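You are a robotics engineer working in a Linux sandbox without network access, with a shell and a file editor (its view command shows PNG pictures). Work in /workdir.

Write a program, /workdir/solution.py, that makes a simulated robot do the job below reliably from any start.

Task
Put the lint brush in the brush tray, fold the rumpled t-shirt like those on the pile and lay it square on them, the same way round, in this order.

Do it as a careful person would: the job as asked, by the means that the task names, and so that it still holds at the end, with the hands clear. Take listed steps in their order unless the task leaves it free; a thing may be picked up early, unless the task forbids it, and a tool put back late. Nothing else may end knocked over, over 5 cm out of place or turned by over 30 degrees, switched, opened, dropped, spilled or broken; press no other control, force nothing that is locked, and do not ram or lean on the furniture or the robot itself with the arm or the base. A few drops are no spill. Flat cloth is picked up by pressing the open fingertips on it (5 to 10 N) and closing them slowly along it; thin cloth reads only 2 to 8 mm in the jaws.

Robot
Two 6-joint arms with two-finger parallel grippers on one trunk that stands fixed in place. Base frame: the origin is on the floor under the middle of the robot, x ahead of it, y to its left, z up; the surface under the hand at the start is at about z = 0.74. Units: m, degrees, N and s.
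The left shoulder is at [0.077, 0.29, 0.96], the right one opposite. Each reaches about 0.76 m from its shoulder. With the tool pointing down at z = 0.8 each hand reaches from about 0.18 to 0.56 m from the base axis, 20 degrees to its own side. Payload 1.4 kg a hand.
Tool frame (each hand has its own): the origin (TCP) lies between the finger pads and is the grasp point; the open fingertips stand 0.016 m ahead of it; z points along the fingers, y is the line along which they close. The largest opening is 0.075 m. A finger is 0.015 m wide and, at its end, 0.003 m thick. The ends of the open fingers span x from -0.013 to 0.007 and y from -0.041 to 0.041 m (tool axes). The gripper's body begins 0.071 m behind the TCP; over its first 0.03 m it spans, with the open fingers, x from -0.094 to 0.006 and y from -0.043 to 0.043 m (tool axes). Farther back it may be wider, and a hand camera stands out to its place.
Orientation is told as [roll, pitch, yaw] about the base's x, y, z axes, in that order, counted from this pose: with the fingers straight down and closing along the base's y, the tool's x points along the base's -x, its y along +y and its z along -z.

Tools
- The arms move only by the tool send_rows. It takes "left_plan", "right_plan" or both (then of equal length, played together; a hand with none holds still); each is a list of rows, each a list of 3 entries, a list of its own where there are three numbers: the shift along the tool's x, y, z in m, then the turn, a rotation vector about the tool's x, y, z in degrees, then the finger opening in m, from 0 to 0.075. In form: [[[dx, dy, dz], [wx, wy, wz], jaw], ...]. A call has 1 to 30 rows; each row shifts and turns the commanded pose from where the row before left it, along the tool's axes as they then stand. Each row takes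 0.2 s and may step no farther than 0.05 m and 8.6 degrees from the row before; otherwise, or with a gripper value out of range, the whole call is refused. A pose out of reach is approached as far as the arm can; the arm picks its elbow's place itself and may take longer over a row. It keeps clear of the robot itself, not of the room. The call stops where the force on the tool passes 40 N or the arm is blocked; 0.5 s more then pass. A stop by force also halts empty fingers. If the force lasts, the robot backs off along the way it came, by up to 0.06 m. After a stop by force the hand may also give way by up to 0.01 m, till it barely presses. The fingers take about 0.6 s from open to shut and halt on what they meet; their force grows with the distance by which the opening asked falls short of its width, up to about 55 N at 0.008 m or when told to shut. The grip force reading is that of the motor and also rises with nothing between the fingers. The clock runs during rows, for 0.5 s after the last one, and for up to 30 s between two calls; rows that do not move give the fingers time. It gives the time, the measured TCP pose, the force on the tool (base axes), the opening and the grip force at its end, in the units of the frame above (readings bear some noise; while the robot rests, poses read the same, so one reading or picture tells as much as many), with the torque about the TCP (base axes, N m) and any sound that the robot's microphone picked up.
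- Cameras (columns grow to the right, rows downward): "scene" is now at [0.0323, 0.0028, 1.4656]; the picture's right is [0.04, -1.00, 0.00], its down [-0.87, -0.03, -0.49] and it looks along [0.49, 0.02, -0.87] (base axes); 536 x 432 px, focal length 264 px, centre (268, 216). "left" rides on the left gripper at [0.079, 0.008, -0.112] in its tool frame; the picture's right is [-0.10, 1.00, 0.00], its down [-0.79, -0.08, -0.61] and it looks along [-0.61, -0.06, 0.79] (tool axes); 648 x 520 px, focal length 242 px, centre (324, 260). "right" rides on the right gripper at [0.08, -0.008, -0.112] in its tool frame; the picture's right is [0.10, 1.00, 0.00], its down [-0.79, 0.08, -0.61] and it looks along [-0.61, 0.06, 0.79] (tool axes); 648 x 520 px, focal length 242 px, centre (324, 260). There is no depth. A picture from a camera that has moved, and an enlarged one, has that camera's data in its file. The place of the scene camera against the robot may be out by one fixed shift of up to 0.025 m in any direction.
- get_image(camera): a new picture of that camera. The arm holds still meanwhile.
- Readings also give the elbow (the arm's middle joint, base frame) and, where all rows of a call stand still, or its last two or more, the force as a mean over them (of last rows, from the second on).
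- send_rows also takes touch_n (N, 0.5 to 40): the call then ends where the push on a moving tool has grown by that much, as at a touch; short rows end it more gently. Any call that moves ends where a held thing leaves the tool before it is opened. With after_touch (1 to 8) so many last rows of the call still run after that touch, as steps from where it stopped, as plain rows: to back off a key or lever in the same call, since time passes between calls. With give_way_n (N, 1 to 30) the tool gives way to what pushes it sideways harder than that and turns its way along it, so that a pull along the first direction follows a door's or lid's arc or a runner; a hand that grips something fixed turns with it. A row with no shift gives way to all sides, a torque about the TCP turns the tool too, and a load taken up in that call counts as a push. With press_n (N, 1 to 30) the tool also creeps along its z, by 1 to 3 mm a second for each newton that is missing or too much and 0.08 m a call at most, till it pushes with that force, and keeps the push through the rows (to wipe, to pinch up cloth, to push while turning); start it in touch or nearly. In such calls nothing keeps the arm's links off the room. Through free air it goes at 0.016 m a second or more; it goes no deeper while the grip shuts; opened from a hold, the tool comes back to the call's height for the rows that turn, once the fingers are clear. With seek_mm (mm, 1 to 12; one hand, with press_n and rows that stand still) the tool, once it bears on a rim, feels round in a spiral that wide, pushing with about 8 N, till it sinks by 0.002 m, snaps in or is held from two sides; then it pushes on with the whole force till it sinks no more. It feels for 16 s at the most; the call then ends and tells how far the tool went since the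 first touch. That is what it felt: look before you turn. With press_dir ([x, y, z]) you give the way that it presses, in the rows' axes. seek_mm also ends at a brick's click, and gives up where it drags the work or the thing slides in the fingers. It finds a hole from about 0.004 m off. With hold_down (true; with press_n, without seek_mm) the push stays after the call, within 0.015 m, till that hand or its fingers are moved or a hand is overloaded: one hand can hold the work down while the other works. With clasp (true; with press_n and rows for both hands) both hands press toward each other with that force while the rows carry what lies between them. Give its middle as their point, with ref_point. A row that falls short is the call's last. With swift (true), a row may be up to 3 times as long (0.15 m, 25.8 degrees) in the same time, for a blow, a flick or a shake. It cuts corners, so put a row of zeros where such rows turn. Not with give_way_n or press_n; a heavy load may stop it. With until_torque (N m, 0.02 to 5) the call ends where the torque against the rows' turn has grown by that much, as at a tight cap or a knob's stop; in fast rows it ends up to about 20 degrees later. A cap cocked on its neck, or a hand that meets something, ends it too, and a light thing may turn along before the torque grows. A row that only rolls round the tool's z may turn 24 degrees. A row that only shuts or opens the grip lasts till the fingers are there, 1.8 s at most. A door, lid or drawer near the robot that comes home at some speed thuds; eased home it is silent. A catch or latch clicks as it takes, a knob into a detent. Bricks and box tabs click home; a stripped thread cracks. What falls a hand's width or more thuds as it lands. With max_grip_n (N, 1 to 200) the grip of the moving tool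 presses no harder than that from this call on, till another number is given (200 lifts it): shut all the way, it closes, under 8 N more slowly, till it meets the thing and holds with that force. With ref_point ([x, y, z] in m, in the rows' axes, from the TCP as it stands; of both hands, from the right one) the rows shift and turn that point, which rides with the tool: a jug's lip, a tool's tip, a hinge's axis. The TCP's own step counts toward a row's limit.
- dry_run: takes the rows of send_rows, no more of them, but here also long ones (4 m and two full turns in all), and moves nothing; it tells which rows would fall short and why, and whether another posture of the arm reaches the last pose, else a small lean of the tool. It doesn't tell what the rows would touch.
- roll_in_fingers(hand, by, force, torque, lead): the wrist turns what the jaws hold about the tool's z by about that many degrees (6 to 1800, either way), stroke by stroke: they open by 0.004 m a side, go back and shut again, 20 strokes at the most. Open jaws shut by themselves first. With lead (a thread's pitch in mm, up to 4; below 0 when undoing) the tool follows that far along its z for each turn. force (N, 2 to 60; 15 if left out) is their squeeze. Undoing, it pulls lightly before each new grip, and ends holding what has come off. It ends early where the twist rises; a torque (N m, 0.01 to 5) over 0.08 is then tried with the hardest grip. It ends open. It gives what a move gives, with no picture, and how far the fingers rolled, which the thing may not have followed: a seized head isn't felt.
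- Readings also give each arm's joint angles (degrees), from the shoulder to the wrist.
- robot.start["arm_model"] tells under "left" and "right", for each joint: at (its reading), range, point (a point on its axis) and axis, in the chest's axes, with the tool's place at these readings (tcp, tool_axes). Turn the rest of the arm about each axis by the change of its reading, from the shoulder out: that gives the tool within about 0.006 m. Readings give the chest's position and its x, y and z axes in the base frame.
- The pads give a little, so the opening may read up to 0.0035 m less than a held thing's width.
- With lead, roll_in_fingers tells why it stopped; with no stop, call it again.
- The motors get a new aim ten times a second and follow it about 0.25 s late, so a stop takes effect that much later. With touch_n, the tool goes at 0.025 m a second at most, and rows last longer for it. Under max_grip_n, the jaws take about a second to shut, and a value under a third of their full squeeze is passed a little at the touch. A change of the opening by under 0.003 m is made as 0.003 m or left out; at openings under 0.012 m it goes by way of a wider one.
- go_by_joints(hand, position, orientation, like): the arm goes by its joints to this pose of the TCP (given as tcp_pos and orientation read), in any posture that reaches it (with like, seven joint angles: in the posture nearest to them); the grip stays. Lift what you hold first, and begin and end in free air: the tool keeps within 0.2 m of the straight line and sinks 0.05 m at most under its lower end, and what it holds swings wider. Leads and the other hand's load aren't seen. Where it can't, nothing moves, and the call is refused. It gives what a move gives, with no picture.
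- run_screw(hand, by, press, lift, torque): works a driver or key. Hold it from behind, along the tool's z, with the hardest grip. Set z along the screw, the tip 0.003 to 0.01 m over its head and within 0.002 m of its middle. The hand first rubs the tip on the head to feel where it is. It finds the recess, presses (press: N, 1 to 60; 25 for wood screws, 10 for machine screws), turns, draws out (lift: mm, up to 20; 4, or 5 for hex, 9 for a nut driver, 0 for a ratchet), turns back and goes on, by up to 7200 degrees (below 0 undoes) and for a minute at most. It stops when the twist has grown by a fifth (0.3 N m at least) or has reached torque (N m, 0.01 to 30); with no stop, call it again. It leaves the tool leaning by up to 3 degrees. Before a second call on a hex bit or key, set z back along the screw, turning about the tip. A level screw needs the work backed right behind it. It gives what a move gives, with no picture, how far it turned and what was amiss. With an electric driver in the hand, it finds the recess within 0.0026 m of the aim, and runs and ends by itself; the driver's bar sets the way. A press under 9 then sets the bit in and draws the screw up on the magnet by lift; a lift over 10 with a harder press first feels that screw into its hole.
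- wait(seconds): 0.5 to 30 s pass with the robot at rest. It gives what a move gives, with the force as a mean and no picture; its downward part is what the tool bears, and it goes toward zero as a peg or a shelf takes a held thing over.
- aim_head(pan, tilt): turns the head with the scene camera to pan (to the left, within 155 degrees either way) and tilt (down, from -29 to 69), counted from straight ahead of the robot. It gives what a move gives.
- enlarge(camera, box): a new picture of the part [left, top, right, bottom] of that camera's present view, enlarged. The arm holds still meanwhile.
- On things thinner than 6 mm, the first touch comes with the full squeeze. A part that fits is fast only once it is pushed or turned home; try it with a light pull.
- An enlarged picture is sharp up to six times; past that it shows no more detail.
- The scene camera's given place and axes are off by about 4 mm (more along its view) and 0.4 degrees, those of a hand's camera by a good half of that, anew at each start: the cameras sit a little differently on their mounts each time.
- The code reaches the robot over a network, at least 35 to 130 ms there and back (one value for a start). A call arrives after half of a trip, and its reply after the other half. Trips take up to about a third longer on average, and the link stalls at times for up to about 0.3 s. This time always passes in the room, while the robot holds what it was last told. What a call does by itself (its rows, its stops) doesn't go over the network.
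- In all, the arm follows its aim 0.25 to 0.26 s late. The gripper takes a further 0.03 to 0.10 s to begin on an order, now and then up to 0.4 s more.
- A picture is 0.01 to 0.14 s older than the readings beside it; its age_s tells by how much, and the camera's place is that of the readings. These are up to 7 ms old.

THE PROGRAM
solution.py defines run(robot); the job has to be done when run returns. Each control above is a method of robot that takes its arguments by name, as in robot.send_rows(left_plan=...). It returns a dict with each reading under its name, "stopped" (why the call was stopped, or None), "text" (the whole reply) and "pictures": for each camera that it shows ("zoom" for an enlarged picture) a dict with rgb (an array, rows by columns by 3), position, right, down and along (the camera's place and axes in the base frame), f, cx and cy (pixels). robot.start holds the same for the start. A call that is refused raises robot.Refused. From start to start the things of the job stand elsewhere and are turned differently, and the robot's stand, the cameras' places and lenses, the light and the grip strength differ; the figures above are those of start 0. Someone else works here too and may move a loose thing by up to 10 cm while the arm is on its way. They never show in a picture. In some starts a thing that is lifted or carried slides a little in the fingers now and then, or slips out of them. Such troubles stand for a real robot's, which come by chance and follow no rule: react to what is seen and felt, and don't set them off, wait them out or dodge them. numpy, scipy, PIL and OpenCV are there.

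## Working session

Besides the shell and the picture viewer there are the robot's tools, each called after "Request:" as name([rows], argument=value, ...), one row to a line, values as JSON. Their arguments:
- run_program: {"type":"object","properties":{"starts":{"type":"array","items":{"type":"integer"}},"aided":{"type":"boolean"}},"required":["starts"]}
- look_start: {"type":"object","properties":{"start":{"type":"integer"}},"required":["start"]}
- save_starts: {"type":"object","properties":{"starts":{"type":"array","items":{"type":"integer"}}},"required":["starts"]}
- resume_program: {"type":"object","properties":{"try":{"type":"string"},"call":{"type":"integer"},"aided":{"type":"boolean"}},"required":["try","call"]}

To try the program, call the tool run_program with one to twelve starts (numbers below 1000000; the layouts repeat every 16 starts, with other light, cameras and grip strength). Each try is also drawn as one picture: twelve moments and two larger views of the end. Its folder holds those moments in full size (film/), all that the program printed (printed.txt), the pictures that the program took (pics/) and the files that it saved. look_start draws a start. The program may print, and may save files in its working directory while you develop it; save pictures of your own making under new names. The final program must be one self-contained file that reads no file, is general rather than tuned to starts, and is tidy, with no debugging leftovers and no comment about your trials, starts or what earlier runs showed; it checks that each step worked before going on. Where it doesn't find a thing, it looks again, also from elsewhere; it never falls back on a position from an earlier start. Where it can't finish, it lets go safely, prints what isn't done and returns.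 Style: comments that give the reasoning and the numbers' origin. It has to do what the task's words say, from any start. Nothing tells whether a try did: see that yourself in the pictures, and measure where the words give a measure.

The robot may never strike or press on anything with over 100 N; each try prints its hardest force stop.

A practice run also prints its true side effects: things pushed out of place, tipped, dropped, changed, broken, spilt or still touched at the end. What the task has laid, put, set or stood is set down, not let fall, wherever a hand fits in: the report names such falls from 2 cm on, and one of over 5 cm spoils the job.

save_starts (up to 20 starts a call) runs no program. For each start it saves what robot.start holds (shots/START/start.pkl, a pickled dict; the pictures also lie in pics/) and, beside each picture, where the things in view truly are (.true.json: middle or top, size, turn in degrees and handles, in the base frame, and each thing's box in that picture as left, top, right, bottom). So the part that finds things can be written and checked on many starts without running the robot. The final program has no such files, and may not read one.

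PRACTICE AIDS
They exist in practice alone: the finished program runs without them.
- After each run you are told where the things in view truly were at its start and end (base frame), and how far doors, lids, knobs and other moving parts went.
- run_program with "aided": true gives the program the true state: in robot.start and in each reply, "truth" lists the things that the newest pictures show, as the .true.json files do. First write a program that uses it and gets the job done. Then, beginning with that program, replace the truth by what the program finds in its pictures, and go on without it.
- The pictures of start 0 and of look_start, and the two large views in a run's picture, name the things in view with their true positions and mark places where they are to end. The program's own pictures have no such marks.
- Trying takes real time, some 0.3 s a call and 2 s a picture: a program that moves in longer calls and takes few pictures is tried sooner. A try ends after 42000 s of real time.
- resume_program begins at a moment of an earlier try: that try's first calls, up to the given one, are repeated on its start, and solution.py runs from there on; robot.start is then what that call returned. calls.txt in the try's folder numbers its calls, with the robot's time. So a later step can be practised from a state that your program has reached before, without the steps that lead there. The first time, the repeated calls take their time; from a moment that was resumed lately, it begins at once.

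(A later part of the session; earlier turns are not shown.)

```bash
cd /workdir; sed -n 485,925p src/src.py
```

```text
def sight(plan, near, guess, pile=None, nearest=WORK[0]):
    """The shift that carries the scene camera's plan onto a hand camera's plan of the same cloth, and the misfit left.

    That camera rides with the fingers, so the shift takes out the errors of the scene camera and of the arm at once.
    """
    rgb = cv2.GaussianBlur(near.rgb.astype(np.float32), (0, 0), 0.8) + 4
    colour, grey = np.log(rgb[..., 2] / rgb[..., 0]), rgb.mean(-1)
    table = near.seen & (near.xy[..., 0] - guess[0] > nearest)
    # Cloth and table are about 0.75 apart in colour. The orange floor, if it shows, must not pull the limit down.
    low, high = np.percentile(colour[table], [6, 94])
    cloth = colour > max((low + high) / 2, high - 0.45)
    finger = ~cloth & (grey < 0.42 * np.percentile(grey[table & ~cloth], 90))
    # What counts is the edge within a hand's width of the spot, without the fingers and the pile, which lie higher.
    weight = np.exp(-0.5 * np.sum((near.xy - near.xy.mean((0, 1))) ** 2, -1) / 0.06 ** 2)
    weight *= ~grown(opened(finger, 0.002) | ~table, 0.004)
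    for z in (TABLE, PILE_TOP) if pile else ():
        weight *= pile.beyond(near.lift(near.xy, z) - guess) >= 0.012
    n, pad = 20, 200
    row, col = np.round(plan.cell(near.origin - guess)).astype(int)
    known = np.pad(plan.blue, pad)[pad + row - n:pad + row + cloth.shape[0] + n, pad + col - n:pad + col + cloth.shape[1] + n]
    votes = (weight * (1 - 2 * cloth)).astype(np.float32)
    wrong = cv2.matchTemplate(known.astype(np.float32), votes, cv2.TM_CCORR) + np.sum(weight * cloth)
    shifts = near.origin - plan.origin + Plan.CELL * (np.moveaxis(np.mgrid[-n:n + 1, -n:n + 1], 0, -1) + [row, col])
    # A straight edge tells nothing along itself: there a light pull toward the guess decides.
    cost = wrong * Plan.CELL ** 2 + 0.4 * np.sum((shifts - guess) ** 2, -1)
    best = np.unravel_index(np.argmin(cost), cost.shape)
    return shifts[best], wrong[best] / weight.sum()


# ---------------------------------------------------------------- moving

class Body:
    """The robot, moved by fingertip poses in the base frame. A track is a list of rows (position, attitude, jaw)."""

    def __init__(self, robot):
        self.robot = robot
        self.now = robot.start
        self.reach = {h: Reach(robot.start["arm_model"][h], robot.start["chest position"]) for h in HANDS}
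        self.aim = {h: self.pose(h) for h in HANDS}
        self.jaw = {h: min(OPEN, self.width(h)) for h in HANDS}
        self.shifts = [np.zeros(2)]
        self.touch = {}
        self.view = None

    def pose(self, hand):
        R = Rotation.from_euler("xyz", self.now[hand + "_orientation"], degrees=True).as_matrix() @ DOWN
        return np.array(self.now[hand + "_tcp_pos"]) + TIP * R[:, 2], R

    def width(self, hand):
        return self.now[hand + "_width"]

    def offset(self):
        """What the hands' cameras have found so far of the scene camera's error."""
        return np.median(self.shifts, axis=0)

    def play(self, tracks, **options):
        """Send the tracks as steps from the commanded poses, which are kept in self.aim. True if they ran to their end."""
        for first in range(0, len(next(iter(tracks.values()))), 30):
            plans = {}
            for hand, track in tracks.items():
                p, R = self.aim[hand]
                rows = plans[hand + "_plan"] = []
                for p2, R2, jaw in track[first:first + 30]:
                    shift = R.T @ (p2 - p - TIP * (R2[:, 2] - R[:, 2]))
                    turn = Rotation.from_matrix(R.T @ R2).as_rotvec(degrees=True)
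                    rows.append([shift.tolist(), turn.tolist(), float(np.clip(jaw, 0, OPEN))])
                    p, R = p2, R2
            self.now = self.robot.send_rows(**plans, **options)
            short = [h for h in tracks if any(key.startswith(h) and "out of reach" in key for key in self.now)]
            arrived = not self.now["stopped"] and not (short and "press_n" in options)
            for hand, track in tracks.items():
                p, R, self.jaw[hand] = track[first:first + 30][-1]
                # Where one hand falls short the call may end for both; mere lag is under 0.025.
                behind = hand in short or short and np.linalg.norm(self.pose(hand)[0] - p) > 0.025
                self.aim[hand] = self.pose(hand) if self.now["stopped"] or behind else (p, R)
                arrived = arrived and np.linalg.norm(self.aim[hand][0] - p) < 0.02
            if not arrived:
                return False
        return True

    def tracks(self, ways, step):
        """Rows through each hand's waypoints, in which None keeps a value. step: a row's length, or one for each waypoint."""
        last = {h: (*self.aim[h], self.jaw[h]) for h in ways}
        tracks = {h: [] for h in ways}
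        for k in range(len(next(iter(ways.values())))):
            goal = {h: [old if new is None else new for new, old in zip(ways[h][k], last[h])] for h in ways}
            spins = {h: Rotation.from_matrix(last[h][1].T @ goal[h][1]).as_rotvec() for h in ways}
            far = max(np.linalg.norm(goal[h][0] - last[h][0]) for h in ways) / (step[k] if isinstance(step, list) else step)
            turned = max(np.degrees(np.linalg.norm(spins[h])) for h in ways) / 8.4
            n = max(1, int(np.ceil(max(far, turned) - 1e-6)))
            for h in ways:
                p, R, jaw = last[h]
                tracks[h] += [(p + (goal[h][0] - p) * s, R @ spin(spins[h] * s), jaw + (goal[h][2] - jaw) * s)
                              for s in np.arange(1, n + 1) / n]
                last[h] = tracks[h][-1]
        return tracks

    def go(self, ways, step=0.045, rest=0):
        """Move through waypoints, leaning the fingers outward (by 5 degrees a row at most) wherever the reach asks for it."""
        tracks = self.tracks({h: way if isinstance(way, list) else [way] for h, way in ways.items()}, step)
        for h, track in tracks.items():
            reach, rows = self.reach[h], np.arange(len(track))
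            leans = np.array([reach.lean(p, R) for p, R, _ in track])
            leans = (leans - 5 * np.abs(rows[:, None] - rows)).max(1)
            tracks[h] = [(p, reach.leaned(p, R, lean), jaw) for (p, R, jaw), lean in zip(track, leans)]
        return self.play({h: track + track[-1:] * rest for h, track in self.tracks(tracks, 0.047).items()})

    def must(self, ways, **how):
        if not self.go(ways, **how):
            raise Trouble(self.now["stopped"] or "a pose was out of reach")

    def nudge(self, shifts, step, jaws=None):
        """Shift the hands from their present aims, so that what has been added against their lag stays."""
        ways = {h: [(self.aim[h][0] + shift, None, jaws and jaws[h])] for h, shift in shifts.items()}
        return self.play(self.tracks(ways, step))

    def settle(self, goals, tries):
        """The soft joints stop short of the aim: add most of what is missing, till it is under 0.003."""
        for _ in range(tries):
            miss = {h: goal - self.pose(h)[0] for h, goal in goals.items()}
            shifts = {h: np.clip(0.8 * m, -0.015, 0.015) for h, m in miss.items() if np.abs(m).max() >= 0.003}
            if not shifts or not self.nudge(shifts, 0.03):
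                break

    def open(self, hands, jaw):
        self.play({h: [(*self.aim[h], jaw)] for h in hands})

    def park(self, hands=HANDS):
        """Draw the hands back to their shoulders, out of the scene camera's view of the work."""
        homes = {"left": (np.array([0.2, 0.33, 1.005]), attitude(0, 15), OPEN),
                 "right": (np.array([0.18, -0.48, 0.985]), attitude(-50, 10, -50), OPEN)}
        self.go({h: [(homes[h][0] + [0.1, 0, -0.02], *homes[h][1:]), homes[h]] for h in hands})

    def give_up_hold(self, pile=None):
        """Set down whatever is still held, let go and draw back, first the hand that is nearer its own side."""
        spots = {h: np.maximum(self.aim[h][0][:2], [0.27, -1]) for h in HANDS}
        floor = {h: PILE_TOP if pile and pile.beyond(spots[h]) < 0.01 else TABLE for h in HANDS}
        holding = [h for h in HANDS if self.jaw[h] < 0.005 and self.width(h) > 0.001]
        if holding:
            self.go({h: (at(spots[h], floor[h] + 0.012), None, None) for h in holding}, step=0.02)
        self.open(HANDS, 0.045)
        for h in sorted(HANDS, key=lambda h: abs(spots[h][1] - self.reach[h].base[1])):
            if self.aim[h][0][2] < 0.9:
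                self.go({h: (at(spots[h], 0.91), None, None)})
            self.park([h])

    def face_table(self, pan=-3, tilt=57):
        self.now = self.robot.aim_head(pan=pan, tilt=tilt)
        self.view = self.robot.get_image(camera="scene")["pictures"]["scene"]

    def look(self, area=WORK):
        """Plan of the table from an enlarged scene picture that just covers the area."""
        uv = project(self.view, [(x, y, TABLE) for x in area[:2] for y in area[2:]])
        h, w = self.view["rgb"].shape[:2]
        box = np.r_[np.clip(uv.min(0) - 4, 0, [w, h]), np.clip(uv.max(0) + 4, 0, [w, h])]
        pic = self.robot.enlarge(camera="scene", box=[int(v) for v in box])["pictures"]["zoom"]
        return Plan(dict(pic, position=pic["position"] + SCENE_SHIFT), TABLE + 0.005, area)

    def glance(self, hand, xy, z, size=0.12):
        """Plan of what lies round a spot, from that hand's camera."""
        pic = self.robot.get_image(camera=hand)["pictures"][hand]
        return Plan(pic, z, (xy[0] - size, xy[0] + size, xy[1] - size, xy[1] + size))

    def views(self, hands):
        """Plans of the table from one viewpoint after another: the head, the head turned, each of these free hands."""
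        yield self.look()
        for pan in (15, -20):
            self.face_table(pan, 52)
            plan = self.look()
            self.face_table()
            yield plan
        for hand in hands:
            self.go({hand: (at([0.36, 0.6 * self.reach[hand].base[1]], 1.03), attitude(0), OPEN)})
            plan = Plan(self.robot.get_image(camera=hand)["pictures"][hand], TABLE + 0.005, WORK)
            self.park([hand])
            yield plan

    def search(self, name, find, hands=HANDS):
        for plan in self.views(hands):
            found = find(plan)
            if found:
                return found
        raise Trouble(f"{name} is not to be seen")

    def hover(self, poses, z):
        """Bring the hands over their spots (xy, attitude, jaw), by a way that is well clear of the platform."""
        ways = {}
        for h, (xy, R, jaw) in poses.items():
            p = self.aim[h][0]
            ways[h] = [(np.array([max(p[0], 0.3, xy[0] - 0.05), p[1], min(p[2], 0.95)]), None, jaw),
                       (np.array([max(xy[0] - 0.01, 0.25), xy[1] + 0.13 * (self.reach[h].base[1] - xy[1]), z + 0.05]), R, None),
                       (at(xy, z), R, None)]
        self.must(ways)

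    def astray(self, hand, xy, most):
        """What the fingertips lack to a spot, along the line on which they close."""
        p, R = self.pose(hand)
        line = unit(at(R[:2, 1], 0))
        return line * np.clip((at(xy, 0) - p) @ line, -most, most)

    def pinch(self, spots, force, jaws=None, sweeps=None):
        """Set the hovering fingertips on the cloth, close them and lift. False if they came down on the pile instead."""
        above = {}
        for h, xy in spots.items():
            # The lowest corner of the leaned fingers stops 0.022 over the table; the press goes on along the fingers' line.
            R = self.aim[h][1]
            above[h] = at(xy - 0.025 * R[:2, 2], TABLE + 0.022 + abs(R[2, 1]) * self.jaw[h] / 2 + max(0.013 * R[2, 0], 0))
        self.nudge({h: above[h] - self.pose(h)[0] for h in spots}, 0.03, jaws)
        self.settle(above, 2)
        self.nudge({h: -0.024 * UP for h in spots}, 0.013)
        if any(self.pose(h)[0][2] > TABLE + 0.025 and self.pose(h)[0][1] < -0.2 for h in spots):
            self.nudge({h: 0.06 * UP for h in spots}, 0.03)
            return False
        # On the table the fingers follow only part of a sideways step, hence the factor.
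        miss = {h: 1.4 * self.astray(h, xy, 0.014) for h, xy in spots.items()}
        miss = {h: m for h, m in miss.items() if m[0] >= 0 or room(self.aim[h][0] + m - 0.02 * UP, self.aim[h][1]) >= 0.012}
        goals = {h: spots[h] + sweep for h, sweep in (sweeps or {}).items() if np.any(sweep)}
        self.press_shut(list(spots), force, 0.07, miss, goals)
        return True

    def press_shut(self, hands, force, lift, miss, goals):
        """Press the open fingertips down, close them slowly and lift. miss: side steps to make; goals: where to end up shut."""
        down = unit(sum(-self.aim[h][1][2] for h in hands))
        press = dict(press_n=force, press_dir=down.tolist(), max_grip_n=35)

        def close(rows, shifts, **how):
            """Each row: the part of the side step made, and the part of the way to a gap of 0.014 (above 1: shut)."""
            tracks = {}
            for h in hands:
                (p, R), wide = self.aim[h], self.jaw[h] - 0.014
                # The lower finger of a dipped hand would rise off the table as it closes: the hand sinks by as much.
                tracks[h] = [(p + part * shifts.get(h, 0) - (0.0002 * (i + 1) + way * wide / 2 * abs(R[2, 1])) * UP,
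                              R, 0 if way > 1 else self.jaw[h] - way * wide) for i, (part, way) in enumerate(rows)]
            if self.play(tracks, **how):
                return True
            self.jaw.update({h: min(self.width(h), OPEN) for h in hands})
            return False

        still, shut = [(0, 0)] * 4, [(1, 1.1)] * 3
        if goals:
            # The finger on the table sticks and would draw the hand off the cloth: close by thirds and steer against it.
            first = {h: self.pose(h)[0][:2] for h in goals}
            lead = {h: miss.get(h, 0) + 0.01 * at(unit(goal - first[h]), 0) + self.astray(h, goal, 0.03) / 3
                    for h, goal in goals.items()}
            close(still + [(0.5, 0), (1, 0.12), (1, 0.33)], {**miss, **lead}, **press)
            for part, rest in ((0.67, 0.5), (1, 1)):
                steer = {h: 1.5 * self.astray(h, first[h] + part * (goals[h] - first[h]), 0.014) for h in goals}
                close([(0.7, 0.1 * rest), (1, 0.5 * rest), (1, rest)], steer)
            done = close(shut, {})
        else:
            done = close(still + [(0.55, 0.375), (1, 0.69), (1, 1)] + shut, miss, **press)
        # Cloth that gives between the fingers can end the call early, as if it had been lost: press again and finish.
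        for _ in range(2):
            done = done or close(still[1:] + [(0, 1)] + shut, {}, **press)
        self.touch.update({h: self.pose(h)[0] for h in hands})
        self.nudge({h: lift * UP for h in hands}, 0.035, {h: 0 for h in hands})
        low = [h for h in hands if self.pose(h)[0][2] < self.touch[h][2] + 0.012]
        if low:
            self.nudge({h: 0.03 * UP for h in low}, 0.035)
        # The press has crept the commanded pose down by an untold amount. In the air the hand hangs 0.003 below it.
        for h in hands:
            p, R = self.aim[h]
            crept = R @ down
            self.aim[h] = p + crept * (self.pose(h)[0][2] + 0.003 - p[2]) / crept[2], R

    def release(self, sweeps, at_wall=None, jaw=0.025):
        """Open, sweep the edge that stood in the jaws flat, and draw back (away from the wall, for a hand that is at it)."""
        ways = {}
        for h, sweep in sweeps.items():
            p, R = self.aim[h]
            swept, away = p + at(sweep, 0.002), unit(UP - R[:, 2] - at(0.5 * Y, 0) * (h == at_wall))
            if min(room(swept + s * away, R) for s in (0.04, 0.09)) < 0.015:
                away = UP
            ways[h] = [(q, R, jaw) for q in (p + 0.0005 * UP, p + 0.001 * UP, swept, swept + 0.04 * away, swept + 0.09 * away)]
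        self.go(ways, step=[0.02, 0.02, 0.012, 0.02, 0.045])


# ---------------------------------------------------------------- the brush

GRIP_BACK = 0.047                   # from the brush's middle to the grip: on the round handle, clear of the head
RELAY, RELAY_YAW = np.array([0.338, 0.206]), -5.0   # at the far left of the right hand's reach, the handle across its way


def brush_attitude(body, hand, spot, yaw):
    """Fingers across the handle. The right hand takes it leaned, as it must be at the far tray, so the brush lands flat."""
    reach = body.reach[hand]
    turns = sorted((yaw, yaw + 180), key=lambda turn: abs(wrap(turn)))
    options = [attitude(turns[0], lean, turns[0] + 90) for lean in (22, 26, 30) if hand == "right"]
    options += [attitude(turn, lean, reach.toward(spot)) for turn in turns for lean in range(0, 57, 2)]
    for R in options:
        if min(reach.slack(spot, R), reach.slack(spot + 0.04 * UP, R)) > 0.012:
            return R
    raise Trouble("the brush is out of reach")


def grip_brush(body, hand, middle, yaw, on_cloth):
    """Grip the handle. Returns the gripped point of its axis, the brush's bearing and the fingertips' attitude and place."""
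    spot = at(middle - GRIP_BACK * heading(yaw), TABLE)
    R = brush_attitude(body, hand, spot, yaw)
    high = 0.06 if spot[1] > 0.19 else 0.1          # more room over the shirt, the pile and the tray
    body.must({hand: [(spot + [0.02, 0, 0.17], R, OPEN), (spot + high * UP, R, OPEN)]})
    near = body.glance(hand, middle, TABLE + BRUSH_TOP, 0.16)
    pad = find_pad(near)
    #L 'pad', hand, middle.round(3), round(yaw), pad
    if pad:
        # A pad that looks too long lies higher than the table: on the shirt or on the pile.
        eye = near.pic["position"][2]
        top = np.clip(eye - (eye - near.z) * PAD_LENGTH / pad[2], near.z, near.z + 0.045) if on_cloth else near.z
        yaw += wrap(pad[1] - yaw, 180)
        seen = near.lift(pad[0], top) - PAD_TO_MIDDLE * heading(yaw)
        if np.linalg.norm(seen - middle) > 0.045 + top - near.z:
            raise Trouble("the brush has been moved")
        spot = at(seen - GRIP_BACK * heading(yaw), top - BRUSH_TOP)
        R = brush_attitude(body, hand, spot, yaw)
    tip = spot + HANDLE * UP + 0.008 * R[:, 2] + 0.014 * abs(R[2, 1]) * UP
    # Along the fingers' own line the handle stays between them, whatever its true height.
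    above = tip - 0.04 * R[:, 2]
    body.must({hand: (above, R, 0.058)}, step=0.03)
    body.settle({hand: above}, 1)
    body.nudge({hand: 0.034 * R[:, 2]}, 0.012)
    body.settle({hand: above + 0.034 * R[:, 2]}, 1)    # fingers that close above the handle's axis squeeze it out
    body.press_shut([hand], 5 if on_cloth else 2, 0.04, {}, {})
    if not 0.015 < body.width(hand) < 0.04 or body.now[hand + "_gripper_force"] < 8:
        raise Trouble("the fingers don't hold the brush's handle")
    return spot + HANDLE * UP, yaw, R, tip


def carry_brush(body, hand, way, step):
    body.must({hand: way}, step=step)
    if body.width(hand) < 0.012:
        raise Trouble("the brush slipped out of the fingers")


def let_go_brush(body, hand):
    p, R = body.aim[hand]
    body.open([hand], 0.042)
    body.go({hand: [(p - 0.045 * R[:, 2] + 0.02 * UP, R, None), (p - 0.1 * R[:, 2] + 0.06 * UP, R, None)]}, step=[0.02, 0.045])
    body.park([hand])


def pass_brush_on(body, middle, yaw, on_cloth):
    """The left hand lays the brush where the right hand, which alone reaches the tray, can take it."""
    _, yaw, _, tip = grip_brush(body, "left", middle, yaw, on_cloth)
    goal = at(RELAY - GRIP_BACK * heading(yaw + wrap(RELAY_YAW - yaw, 180)), TABLE + 0.004)
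    R = attitude(RELAY_YAW)
    carry_brush(body, "left", [(at(goal, tip[2] + 0.025), R, None), (goal, R, None)], [0.03, 0.012])
    let_go_brush(body, "left")


def tray_pose(body, tray, hold, yaw, R, tip):
    """Pose that lays the held brush along the tray's middle, rolled as little as the reach allows."""
    (centre, tray_yaw), reach = tray, body.reach["right"]
    for roll in sorted(range(-20, 51, 2), key=abs):
        for head in (tray_yaw, tray_yaw + 180):
            out = head + 90 if heading(head + 90) @ (centre - reach.base) > 0 else head - 90
            out += 0.4 * wrap(reach.toward(centre) - out)
            turn = tilt(roll, out) @ spin(np.radians(head - yaw) * UP)
            # The floor is 0.004 thick, and a rolled head touches it with its edge, some 0.02 from the axis.
            height = TABLE + 0.006 + HANDLE + 0.02 * abs(np.sin(np.radians(roll)))
            goal = at(centre - GRIP_BACK * heading(head), height) + turn @ (tip - hold)
            if min(reach.slack(goal + rise * UP, turn @ R) for rise in (0, 0.035)) > 0.012:
                return goal, turn @ R
    raise Trouble("the tray is out of reach")


def tray_offset(body, tray):
    """How far the right hand's camera sees the tray to the side of where the scene camera put it."""
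    centre, yaw = tray
    near = body.glance("right", centre, TABLE + TRAY_RIM * 0.7, 0.2)
    side = heading(wrap(yaw + 90, 180))
    # Only the picture above the fingertips is free of the gripper.
    free = near.seen & (near.uv[..., 1] < project(near.pic, body.pose("right")[0])[1] - 10)
    along, across = (near.xy - centre) @ heading(yaw), (near.xy - centre) @ side
    band = free & (np.abs(along) < 0.1) & (np.abs(across) < 0.095) & ~near.blue
    dull = opened(band & (near.light < 0.7 * np.percentile(near.light[band], 90)), 0.004) if band.any() else band
    if dull.sum() < 500:
        return np.zeros(2)
    # The held brush hides the far rim; the near one is 0.056 from the middle.
    shift = np.percentile(across[dull], 1) + 0.056
    #L 'tray', round(shift, 3), dull.sum()
    return side * shift if abs(shift) < 0.03 else np.zeros(2)


def put_in_tray(body, middle, yaw, on_cloth):
    body.must({"right": (np.array([0.32, -0.1, 0.935]), attitude(20), None)})
    hold, yaw, R, tip = grip_brush(body, "right", middle, yaw, on_cloth)
    tray = body.search("the tray", find_tray, hands=())
    goal, R2 = tray_pose(body, tray, hold, yaw, R, tip)
    # Low over the rumpled shirt (0.05 high), so that a brush that slips doesn't fall far.
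    half = R @ spin(Rotation.from_matrix(R.T @ R2).as_rotvec() / 2)
    way = [(at(tip, 0.83), R, None), (np.array([0.47, -0.06, 0.835]), half, None),
           (at(goal - [0.07, 0, 0], 0.825), R2, None), (goal + 0.035 * UP, R2, None)]
    carry_brush(body, "right", way, [0.025, 0.04, 0.04, 0.025])
    above = goal + at(tray_offset(body, tray), 0.025)
    body.nudge({"right": above - body.pose("right")[0]}, 0.015)
    body.settle({"right": above}, 1)
    body.nudge({"right": -0.027 * UP}, 0.009)
    # At this stretch the joints' friction can swallow that whole step.
    high = body.pose("right")[0][2] - goal[2]
    #L 'brush high', high
    if high > 0.01:
        body.nudge({"right": -min(high - 0.004, 0.022) * UP}, 0.009)
    let_go_brush(body, "right")


def in_tray(brush, tray):
    """The handle's end and the wider head both lie within the tray's floor (0.25 x 0.1)."""
    ends = brush[0] + np.outer([-0.093, 0.093], heading(brush[1])) - tray[0]
    return np.all(np.abs(ends @ heading(tray[1])) < 0.123) and np.all(np.abs(ends @ heading(tray[1] + 90)) < [0.04, 0.027])


def stow_brush(body):
    """Each round starts from a fresh look, so a brush that was moved or has slipped is simply taken again."""
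    def find(plan):
        brush, tray = find_brush(plan), find_tray(plan)
        return brush and tray and (plan, brush, tray)

    missed = False
    for _ in range(10):
        plan, brush, tray = body.search("the brush or its tray", find)
        #L 'brush', brush, tray
        if in_tray(brush, tray):
            return
        grip = brush[0] - GRIP_BACK * heading(brush[1])
        on_cloth = plan.blue[np.linalg.norm(plan.xy - grip, axis=-1) < 0.04].mean() > 0.35
        relayed = np.linalg.norm(brush[0] - RELAY) < 0.04 and abs(wrap(brush[1] - RELAY_YAW, 180)) < 20 and not missed
        step = pass_brush_on if grip[1] > 0.17 and not relayed else put_in_tray
        missed = step is put_in_tray
        try:
            step(body, *brush, on_cloth)
        except Trouble as trouble:
            print(f"Trying again: {trouble}.")
            body.give_up_hold()
    raise Trouble("the brush is not in its tray")


# ---------------------------------------------------------------- holding cloth

class Grip:
```

```bash
cd /workdir; ls; ls runs 2>/dev/null | tail -20; cat dev/k15.py; cat dev/k14.py
```

```text
dev
pics
runs
shots
solution.py
src
start0
view
072_start65
073_start66
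073_start67
073_start68
073_start69
073_start70
073_start71
074_start66
075_start72
075_start73
075_start74
075_start75
075_start76
075_start77
076_start78
076_start79
076_start80
076_start81
076_start82
076_start83
import sys,re
from ov import *
def pics(d): return sorted(glob.glob(d+'/pics/*.png'),key=lambda f:int(f.split('/')[-1].split('_')[0]))
d='/workdir/runs/076_start83'
for z in list(zooms(d))[3:8]:
    pl=Plan(z,.745,WORK);b,t=find_brush(pl),find_tray(pl)
    ends=b[0]+np.outer([-0.093,0.093],heading(b[1]))-t[0]
    print(b[0].round(3),round(b[1]),t[0].round(3),round(t[1]),'along',(ends@heading(t[1])).round(3),'side',(ends@heading(wrap(t[1]+90,180))).round(3))
ims=[]
for d in runs(['067*','072*','073*','075*','076*']):
    P=pics(d)
    for i,f in enumerate(P):
        if 'right' in f and 'zoom' in P[i-1] and loadpic(f)['position'][0]>.5: break
    z=loadpic(P[i-1]);z['position']=z['position']+SCENE_SHIFT;p=loadpic(f)
    centre,yaw=find_tray(Plan(z,.745,WORK))
    near=Plan(p,TABLE+TRAY_RIM*.7,(centre[0]-.2,centre[0]+.2,centre[1]-.2,centre[1]+.2))
    side = heading(wrap(yaw + 90, 180))
    free = near.seen & (near.uv[..., 1] < 225)
    along, across = (near.xy - centre) @ heading(yaw), (near.xy - centre) @ side
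    out=[]
    for w in (.095,.125):
        band = free & (np.abs(along) < 0.1) & (np.abs(across) < w) & ~near.blue
        dull = opened(band & (near.light < 0.7 * np.percentile(near.light[band], 90)), 0.004)
        out+=[(np.percentile(across[dull], [1,99]) + [0.056,-.056]).round(3),dull.sum()]
    z=loadpic(P[i+1]);z['position']=z['position']+SCENE_SHIFT;pl=Plan(z,.745,WORK);b,t=find_brush(pl),find_tray(pl)
    ends=b[0]+np.outer([-0.093,0.093],heading(b[1]))-t[0]
    print(d[-7:],*out,'result',(ends@heading(wrap(t[1]+90,180))).round(3),'along',(ends@heading(t[1])).mean().round(3),'tray moved',(t[0]-centre).round(3),round(wrap(t[1]-yaw,180)))
    im=near.rgb[...,::-1].copy();im[dull]=im[dull]//2+np.array([0,90,0],np.uint8);im[np.abs(np.abs(across)-.056)<.001]=(0,0,255);cv2.putText(im,d[-2:],(2,12),0,.45,(255,255,255));ims.append(im[15:-15,:150])
cv2.imwrite('/workdir/view/b.png',np.vstack([np.hstack(ims[i:i+10]) for i in range(0,30,10)]))
import sys,glob,cv2,numpy as np
fs=sorted(glob.glob(f'/workdir/runs/{sys.argv[1]}/pics/*.png'),key=lambda f:int(f.split('/')[-1].split('_')[0]))
fs=[f for f in fs if 'scene' not in f and '/000' not in f][:int(sys.argv[2])]
ims=[]
for f in fs:
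    im=cv2.resize(cv2.imread(f),(380,250));cv2.putText(im,f.split('/')[-1],(2,14),0,.5,(0,255,0),1);ims.append(im)
while len(ims)%4: ims.append(ims[0]*0)
cv2.imwrite('/workdir/view/b.png',np.vstack([np.hstack(ims[i:i+4]) for i in range(0,len(ims),4)]))
```

```bash
cd /workdir; sed -n 1290,1500p src/src.py
```

```text
        start, near_x = start - nearer * heading(turned), near_x - nearer
        lay_over((end - 0.11, 0.17, 160, (58, 20, -48), (-35, 22, 42)))
    body.nudge({h: -0.024 * UP for h in HANDS}, 0.013)
    body.release({"left": 0.024 * heading(turned + 150), "right": 0.028 * heading(turned + 35)})
    body.park()


def fold_shirt(body):
    """Each round looks at the shirt and takes the step that its shape calls for, so no step builds on one that failed."""
    pile = body.search("the pile", Pile.find)

    def find(plan):
        here = Pile.find(plan, pile) or pile    # while the shirt touches it, the pile has no outline of its own
        shirt = Shirt.find(plan, here)
        return shirt and (shirt, here)

    step, turns, troubles, face_up = None, 0, 0, True
    for _ in range(13):
        #S body, pile, {None: 'brush', fold_far: 'strip', fold_collar: 'packet'}.get(step, f'down{turns}')
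        shirt, pile = body.search("the t-shirt", find)
        if step is fold_collar:
            packet = shirt.raised(0.012, pile)      # its rounded edges show at half its thickness
            if packet.is_packet():
                return packet, pile
        # The print may be hidden by the folded side, so the lays are counted too.
        face_up = face_up or shirt.shows_print()
        if step in (fold_far, fold_collar) and shirt.is_strip():
            step = fold_collar
        elif not shirt.is_spread():
            step = spread
        elif turns and not face_up and (shirt.is_smooth() or turns > 3 and step is turn_over):
            step = fold_far
        else:
            step = turn_over
        try:
            step(body, shirt, pile)
        except Trouble as trouble:
            troubles += 1
            if troubles > 3:
                raise
            print(f"Trying again: {trouble}.")
            body.give_up_hold(pile)
        else:
            turns += step is turn_over
            face_up ^= step in (spread, turn_over)
    raise Trouble("the t-shirt doesn't come to lie flat")


# ---------------------------------------------------------------- stacking

def error_at_pile(body, plan, pile):
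    """What the right hand has to add to the scene camera's places at the pile's near right corner, where it will let go."""
    spot = pile.middle - [pile.length / 2 - 0.04, pile.width / 2 - 0.025] + body.offset()
    body.must({"right": [(at(spot + 0.03 * X, 0.92), attitude(-32), OPEN), (at(spot, PILE_TOP + 0.05), None, None)]}, step=0.03)
    scene = Plan(plan.pic, Pile.RIM, (0.1, *WORK[1:]))
    shift, misfit = sight(scene, body.glance("right", spot, Pile.RIM), body.offset(), nearest=0.158)
    #L 'at pile', shift, misfit
    body.must({"right": [(at(spot + 0.03 * X, 0.88), None, None), (at(spot + 0.08 * X, 0.94), None, None)]})
    return at(shift if misfit < POOR_FIT else body.offset(), 0)


def tail_astray(body, pile, shape, due, turned=0):
    """How far the packet's collar end lies from where it is due (from the pile's middle). shape: its outline from that point.

    Cloth on cloth shows no edge. So the outline is fitted to cover what sticks out past the pile, and no bare table.
    """
    x, y = pile.middle
    pic = body.look((x - 0.066, x + 0.434, y - 0.22, y + 0.5)).pic
    # While the packet is still turned, its raised part covers the right half of the pile.
    plan = Plan(pic, PILE_TOP + 0.003, (x + 0.054, x + 0.274, y - (0.01 if turned else 0.22), y + 0.28))
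    x, y = plan.xy[..., 0] - x, plan.xy[..., 1] - y
    free = plan.seen & ((x > 0.134) | (x > 0.074) & (y < -0.09))    # not hidden by the arms
    bare = free & ~plan.blue & (plan.light > 0.3)
    packet = free & plan.blue & ~grown(plan.drawn(pile.seen_in(plan)), 0.004)
    votes = (bare.astype(np.float32) - packet) * Plan.CELL ** 2

    def misfit(shift):
        turn = turned + np.degrees(shift @ heading(turned + 90) / TOW)
        covered = plan.drawn(pile.middle + due + shift + shape @ np.array([heading(turn), heading(turn + 90)]))
        return votes[covered].sum() + 0.08 * shift @ shift

    return min(np.mgrid[-0.032:0.033:0.004, -0.06:0.061:0.003].reshape(2, -1).T, key=misfit)


def middle_line(packet):
    """Two points of the packet's middle line: near its fold and at its collar."""
    axis = unit(packet.long_side(False)[1] + packet.long_side(True)[1])
    up, across = packet.edge @ axis, clockwise(axis)
    fold, tail = (np.mean([packet.ends(s * axis, across) for s in part], axis=(0, 1))
                  for part in (up.min() + np.linspace(0.04, 0.1, 7), up.max() - np.linspace(0.055, 0.085, 7)))
    collar = packet.collar(axis)
    # The fold is the thicker end, so it looks 0.003 too far away.
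    return fold - 0.003 * across, tail if collar is None else (tail + collar) / 2


def stack(body, packet, pile):
    """Tow the packet by the corners of its fold. Its loose ends trail and keep their order, as they would not in the air."""
    fold, tail = middle_line(packet)
    axis = unit(tail - fold)
    shape = (packet.edge - tail) @ np.c_[axis, -clockwise(axis)]
    shape[:, 0] -= shape[:, 0].max()
    at_pile = error_at_pile(body, packet.plan, pile)
    pair = Pair(body, packet, pile, axis, deep=0.023, thick=0.025, least=0.003, gathered=0.008)
    # Where the hands' middle has to end for the packet's middle to lie on that of the pile. The fold, held up
    # in the jaws, rolls out by 0.012 toward the robot when it is let go.
    up, aside = (packet.edge - pair.middle) @ axis, (pair.middle - fold) @ clockwise(axis)
    end = pile.middle - (up.min() + up.max()) / 2 * X + [0.012, 0.005]
    square = wrap(pile.yaw, 180) - 90
    #L 'packet', round(bearing(clockwise(axis)), 1), 'wide', packet.width, np.ptp(packet.edge @ clockwise(axis)), 'up', up.min(), up.max(), 'aside', aside
    #L 'end', end, pile.middle

    def go(stops, step, exact=False):
        """stops: x and y from the end, height, bearing from left hand to right, each hand's yaw, lean and its bearing."""
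        pair.move([(end + [x, y] + aside * heading(turn), z, turn, 0, *both) for x, y, z, turn, *both in stops], step, exact)

    # Cloth can't push, so in the turn the packet follows the right hand like a trailer 0.27 long. The way swings out
    # as far as such a trailer needs to end straight without ever backing, which would crease it. It runs 0.09 over
    # the pile, so that the packet climbs the edge and doesn't push it. The left hand lies low under the right arm.
    # A collar that starts farther out has less of a turn to make, and needs that much less of a swing.
    swing = 0.066 - np.clip(0.7 * (tail[0] - pile.middle[0]), -0.008, 0.012)
    go([(*(pair.middle - end + [0.035, -0.045]), 0.83, 0, (-55, 48, -100), (55, 8, 0)),
        (0.255, 0.19, 0.845, 0, (-55, 48, -85), (55, 18, 5)),
        (0.258, 0.11, 0.855, -3, (-55, 54, -75), (52, 18, 0))], 0.03)
    # An error along the left arm is mostly one of the wrist's pitch. As the hand lies over, half of it turns into height.
    pair.error["left"] -= (pair.error["left"][1] - body.offset()[1]) * at(Y, 1) / 2
    pair.error["right"] = (pair.error["right"] + at_pile) / 2
    go([(0.243, 0.025, 0.862, -17, (-63, 64, -70), (38, 16, -10)),
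        (0.205, 0.037 - swing, 0.87, -35, (-73, 69, -73), (20, 12, -20)),
        (0.158, 0.004 - swing, 0.878, -53, (-85, 69, -78), (2, 8, -30))], 0.03)
    pair.error["right"] = at_pile
    go([(0.122, -swing, 0.88, -66, (-95, 65, -83), (-10, 4, -35))], 0.022)
    # Here, at the widest, the collar should have 0.098 left to swing. The way is widened by what it lags behind that.
    wider = np.clip(tail_astray(body, pile, shape, [0.203, 0.098], 28)[1], -0.018, 0.02)
    #L 'wider', wider
    go([(0.087, -0.05 - wider, 0.88, -80, (-109, 54 + 250 * wider, -91), (-22, 0, 0))], 0.022)
    go([(0.055, -0.012 - wider / 2, 0.868, square + 1, (-128, 43, -110), (-32, 0, 0)),
        (0.028, 0, 0.82, square, (-134, 42, -130), (-32, 0, 0))], 0.015, exact=True)
    # 0.028 short of the end the collar still sticks out past the pile, and tells how far there is left to go.
    # Pulling one corner ahead of the other swings it to the middle; then the other hand takes up its slack.
    astray = tail_astray(body, pile, shape, [np.ptp(up) / 2 + 0.016, -0.003])
    end[0] -= np.clip(astray[0], -0.006, 0.018)
    ahead = np.clip(-1.1 * astray[1] / TOW, -0.11, 0.11) * pair.span / 2
    #L 'astray', astray[1], end, astray[0]
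    pulls = [np.array([-ahead, ahead])]
    if abs(ahead) > 0.005:
        pulls.append(np.minimum(pulls[0], 0))
    # Down to x = 0.195 both hands clear the platform: the left one leans away from it, the right one is past its end.
    least = 0.195 - end[0] - np.array([pair.error["left"][0] + pair.skew / 2, at_pile[0] - pair.skew / 2])
    for pull in pulls:
        left, right = np.maximum(pull, least)
        turn = square + np.degrees((right - left) / pair.span)
        go([((left + right) / 2, 0, 0.812, turn, (-136, 45, -140), (-32, 0, 0))], 0.012, exact=True)
    body.nudge({h: -0.016 * UP for h in HANDS}, 0.013)
    body.release({"left": 0.02 * heading(100), "right": 0.02 * heading(-125)})
    body.go({"left": (np.array([0.3, -0.08, 0.95]), attitude(-80), None),
             "right": (np.array([0.25, -0.54, 0.96]), attitude(-30), None)})
    body.park()


def check_stack(body, packet, pile):
    """The shirt must lie within 0.025 of the pile's edges. Inside them it shows no outline, so its print tells its place."""
    now = body.search("a square pile", lambda plan: Pile.find(plan, pile))
    # Seen at a slant, an edge may lie at any height from the old rim to the new one; the loose chest is higher still.
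    edge = outline(now.plan, now.mask)
    over = np.min([pile.beyond(now.plan.lift(edge, z)) for z in (Pile.RIM, PILE_TOP + 0.02)], axis=0).max()
    words = find_print(now.plan, now.mask, PILE_TOP + 0.025)
    if not words or Shirt.find(now.plan, now):
        raise Trouble("the t-shirt doesn't lie on the pile with its chest up")
    fold, tail = middle_line(packet)
    axis = unit(tail - fold)
    up = (packet.edge - fold) @ axis
    to_print = find_print(packet.plan, packet.mask, TABLE + 0.025)[0] - fold - (up.min() + up.max()) / 2 * axis
    off = np.abs(words[0] - to_print @ np.c_[axis, -clockwise(axis)] - pile.middle).max()
    measures = f"it passes the pile's edges by {100 * max(over, 0):.1f} cm and its middle is {100 * off:.1f} cm off"
    if max(over, off) > 0.025:
        raise Trouble("the t-shirt doesn't lie square: " + measures)
    print(f"The t-shirt lies on the pile: {measures}.")


def run(robot):
    body, pile = Body(robot), None
    to_do = ["put the brush in its tray", "fold the t-shirt", "lay it square on the pile"]
    try:
        body.face_table()
        body.park()
        stow_brush(body)
        to_do.pop(0)
        packet, pile = fold_shirt(body)
        to_do.pop(0)
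        stack(body, packet, pile)
        #S body, pile, 'done'
        check_stack(body, packet, pile)
    # An outline without the expected parts shows as an empty selection of points, hence ValueError.
    except (Trouble, ValueError, robot.Refused) as trouble:
        #L __import__('traceback').format_exc(),
        body.give_up_hold(pile)
        print(f"Stopped: {trouble}. Not done: {'; '.join(to_do)}.")
```

```bash
cd /workdir/runs; sed -n 1,60p 076_start83/calls.txt | cut -c1-220; ls 075_start72; grep -n -B6 -A8 "^tray\| tray " 075_start72/log.txt | cut -c1-250 | head -60
```

```text
1 1.1 s aim_head
2 1.2 s get_image
3 3.7 s send_rows
4 3.8 s enlarge
5 6.0 s send_rows
6 6.1 s get_image
7 7.4 s send_rows
8 8.5 s send_rows
9 9.3 s send_rows
10 13.8 s send_rows
11 14.8 s send_rows
12 16.6 s send_rows
13 17.5 s send_rows
14 19.5 s send_rows
15 21.5 s send_rows
16 21.5 s enlarge
17 24.1 s send_rows
18 26.7 s send_rows
19 26.8 s get_image
20 28.1 s send_rows
21 28.8 s send_rows
22 30.0 s send_rows
23 30.7 s send_rows
24 33.9 s send_rows
25 35.4 s send_rows
26 36.1 s send_rows
27 36.2 s enlarge
28 41.4 s send_rows
29 41.5 s get_image
30 42.4 s send_rows
31 43.2 s send_rows
32 44.4 s send_rows
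33 45.1 s send_rows
34 46.9 s send_rows
35 48.5 s send_rows
36 51.6 s send_rows
37 51.7 s enlarge
38 54.3 s send_rows
39 59.1 s send_rows
40 59.1 s get_image
41 60.3 s send_rows
42 61.1 s send_rows
43 62.2 s send_rows
44 63.0 s send_rows
45 66.0 s send_rows
46 66.9 s send_rows
47 67.8 s send_rows
48 69.6 s send_rows
49 70.7 s send_rows
50 73.9 s send_rows
51 75.7 s send_rows
52 75.7 s enlarge
53 78.5 s send_rows
54 82.3 s send_rows
55 82.3 s get_image
56 83.5 s send_rows
57 84.3 s send_rows
58 85.4 s send_rows
59 86.2 s send_rows
60 88.8 s send_rows
calls.txt
film
film.png
log.txt
pics
printed.txt
solution.py
state_brush.pkl
state_done.pkl
state_down0.pkl
state_down1.pkl
state_down2.pkl
state_packet.pkl
state_strip.pkl
48-#25 send_rows {'right_plan': 1} t=35.0 real=26
49-      r [0.2841, 0.2129, 0.8083] [20.7, 1.1, -3.1] F [6.5, 10.4, -2.9] w 0.0224 g 29.5
50-#26 enlarge {'camera': 'scene', 'box': [76, 125, 502, 332]} t=None real=26
51-#27 send_rows {'right_plan': 22} t=40.1 real=30
52-      r [0.7557, -0.2236, 0.8227] [49.3, -0.5, -84.5] F [-17.2, 0.1, 1.9] w 0.0224 g 30.7
53-#28 get_image {'camera': 'right'} t=None real=30
54:tray -0.028 2646
55-#29 send_rows {'right_plan': 3} t=41.3 real=32
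56-      r [0.7299, -0.2307, 0.7824] [47.7, -0.4, -84.9] F [12.8, 1.1, -4.1] w 0.0224 g 29.5
57-#30 send_rows {'right_plan': 1} t=42.1 real=32
58-      r [0.7306, -0.2306, 0.7949] [47.9, -0.4, -84.9] F [6.9, 0.4, -3.3] w 0.0224 g 29.7
59-#31 send_rows {'right_plan': 3} t=43.2 real=33
60-      r [0.7342, -0.2305, 0.7907] [49.2, -0.5, -85.0] F [-8.8, -0.4, 3.7] w 0.0224 g 29.2
61-brush high 0.014368242988100355
62-#32 send_rows {'right_plan': 2} t=44.2 real=34
```

```bash
cd /workdir; cat src/build.py; cat dev/ed.py
```

```text
"""build.py [debug]: src.py -> /workdir/solution.py (and dev/sol.py, always with the log lines)"""
import sys,re
src=open('/workdir/src/src.py').read()
final=re.sub(r'^ *#[LS] .*\n','',src,flags=re.M)
dbg=re.sub(r'^( *)#L (.*)',r'\1LOG(\2)',src,flags=re.M);dbg=re.sub(r'^( *)#S (.*)',r'\1STATE(\2)',dbg,flags=re.M)
spy=open('/workdir/dev/dbg.py').read().split('def which')[0]
spy=re.sub(r".*arm_model.*\n","",spy)
dbg+='\n\n'+spy+'''
SPY=[]
def LOG(*a):
    if SPY: SPY[0].log(*a)
def STATE(body,pile,tag):
    if not SPY: return
    pickle.dump(dict(aim=body.aim,jaw=body.jaw,view=body.view,shifts=body.shifts,pilepic=pile.plan.pic,pilemask=pile.mask,n=SPY[0].n),open(f'state_{tag}.pkl','wb'));LOG('== state',tag,'after call',SPY[0].n)
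run0=run
def run(robot):
    SPY[:]=[Spy(robot)];run0(SPY[0])
'''
open('/workdir/dev/sol.py','w').write(dbg)
open('/workdir/solution.py','w').write(dbg if len(sys.argv)>1 else final)
def ed(f,*pairs):
    s=open('/workdir/dev/'+f).read()
    for a,b in zip(pairs[::2],pairs[1::2]):
        assert s.count(a)==1,(f,s.count(a),a)
        s=s.replace(a,b)
    open('/workdir/dev/'+f,'w').write(s)
def cut(f,a,b,new=''):
    s=open('/workdir/dev/'+f).read();i=s.index(a);j=s.index(b,i) if b else len(s)
    open('/workdir/dev/'+f,'w').write(s[:i]+new+s[j:])
```

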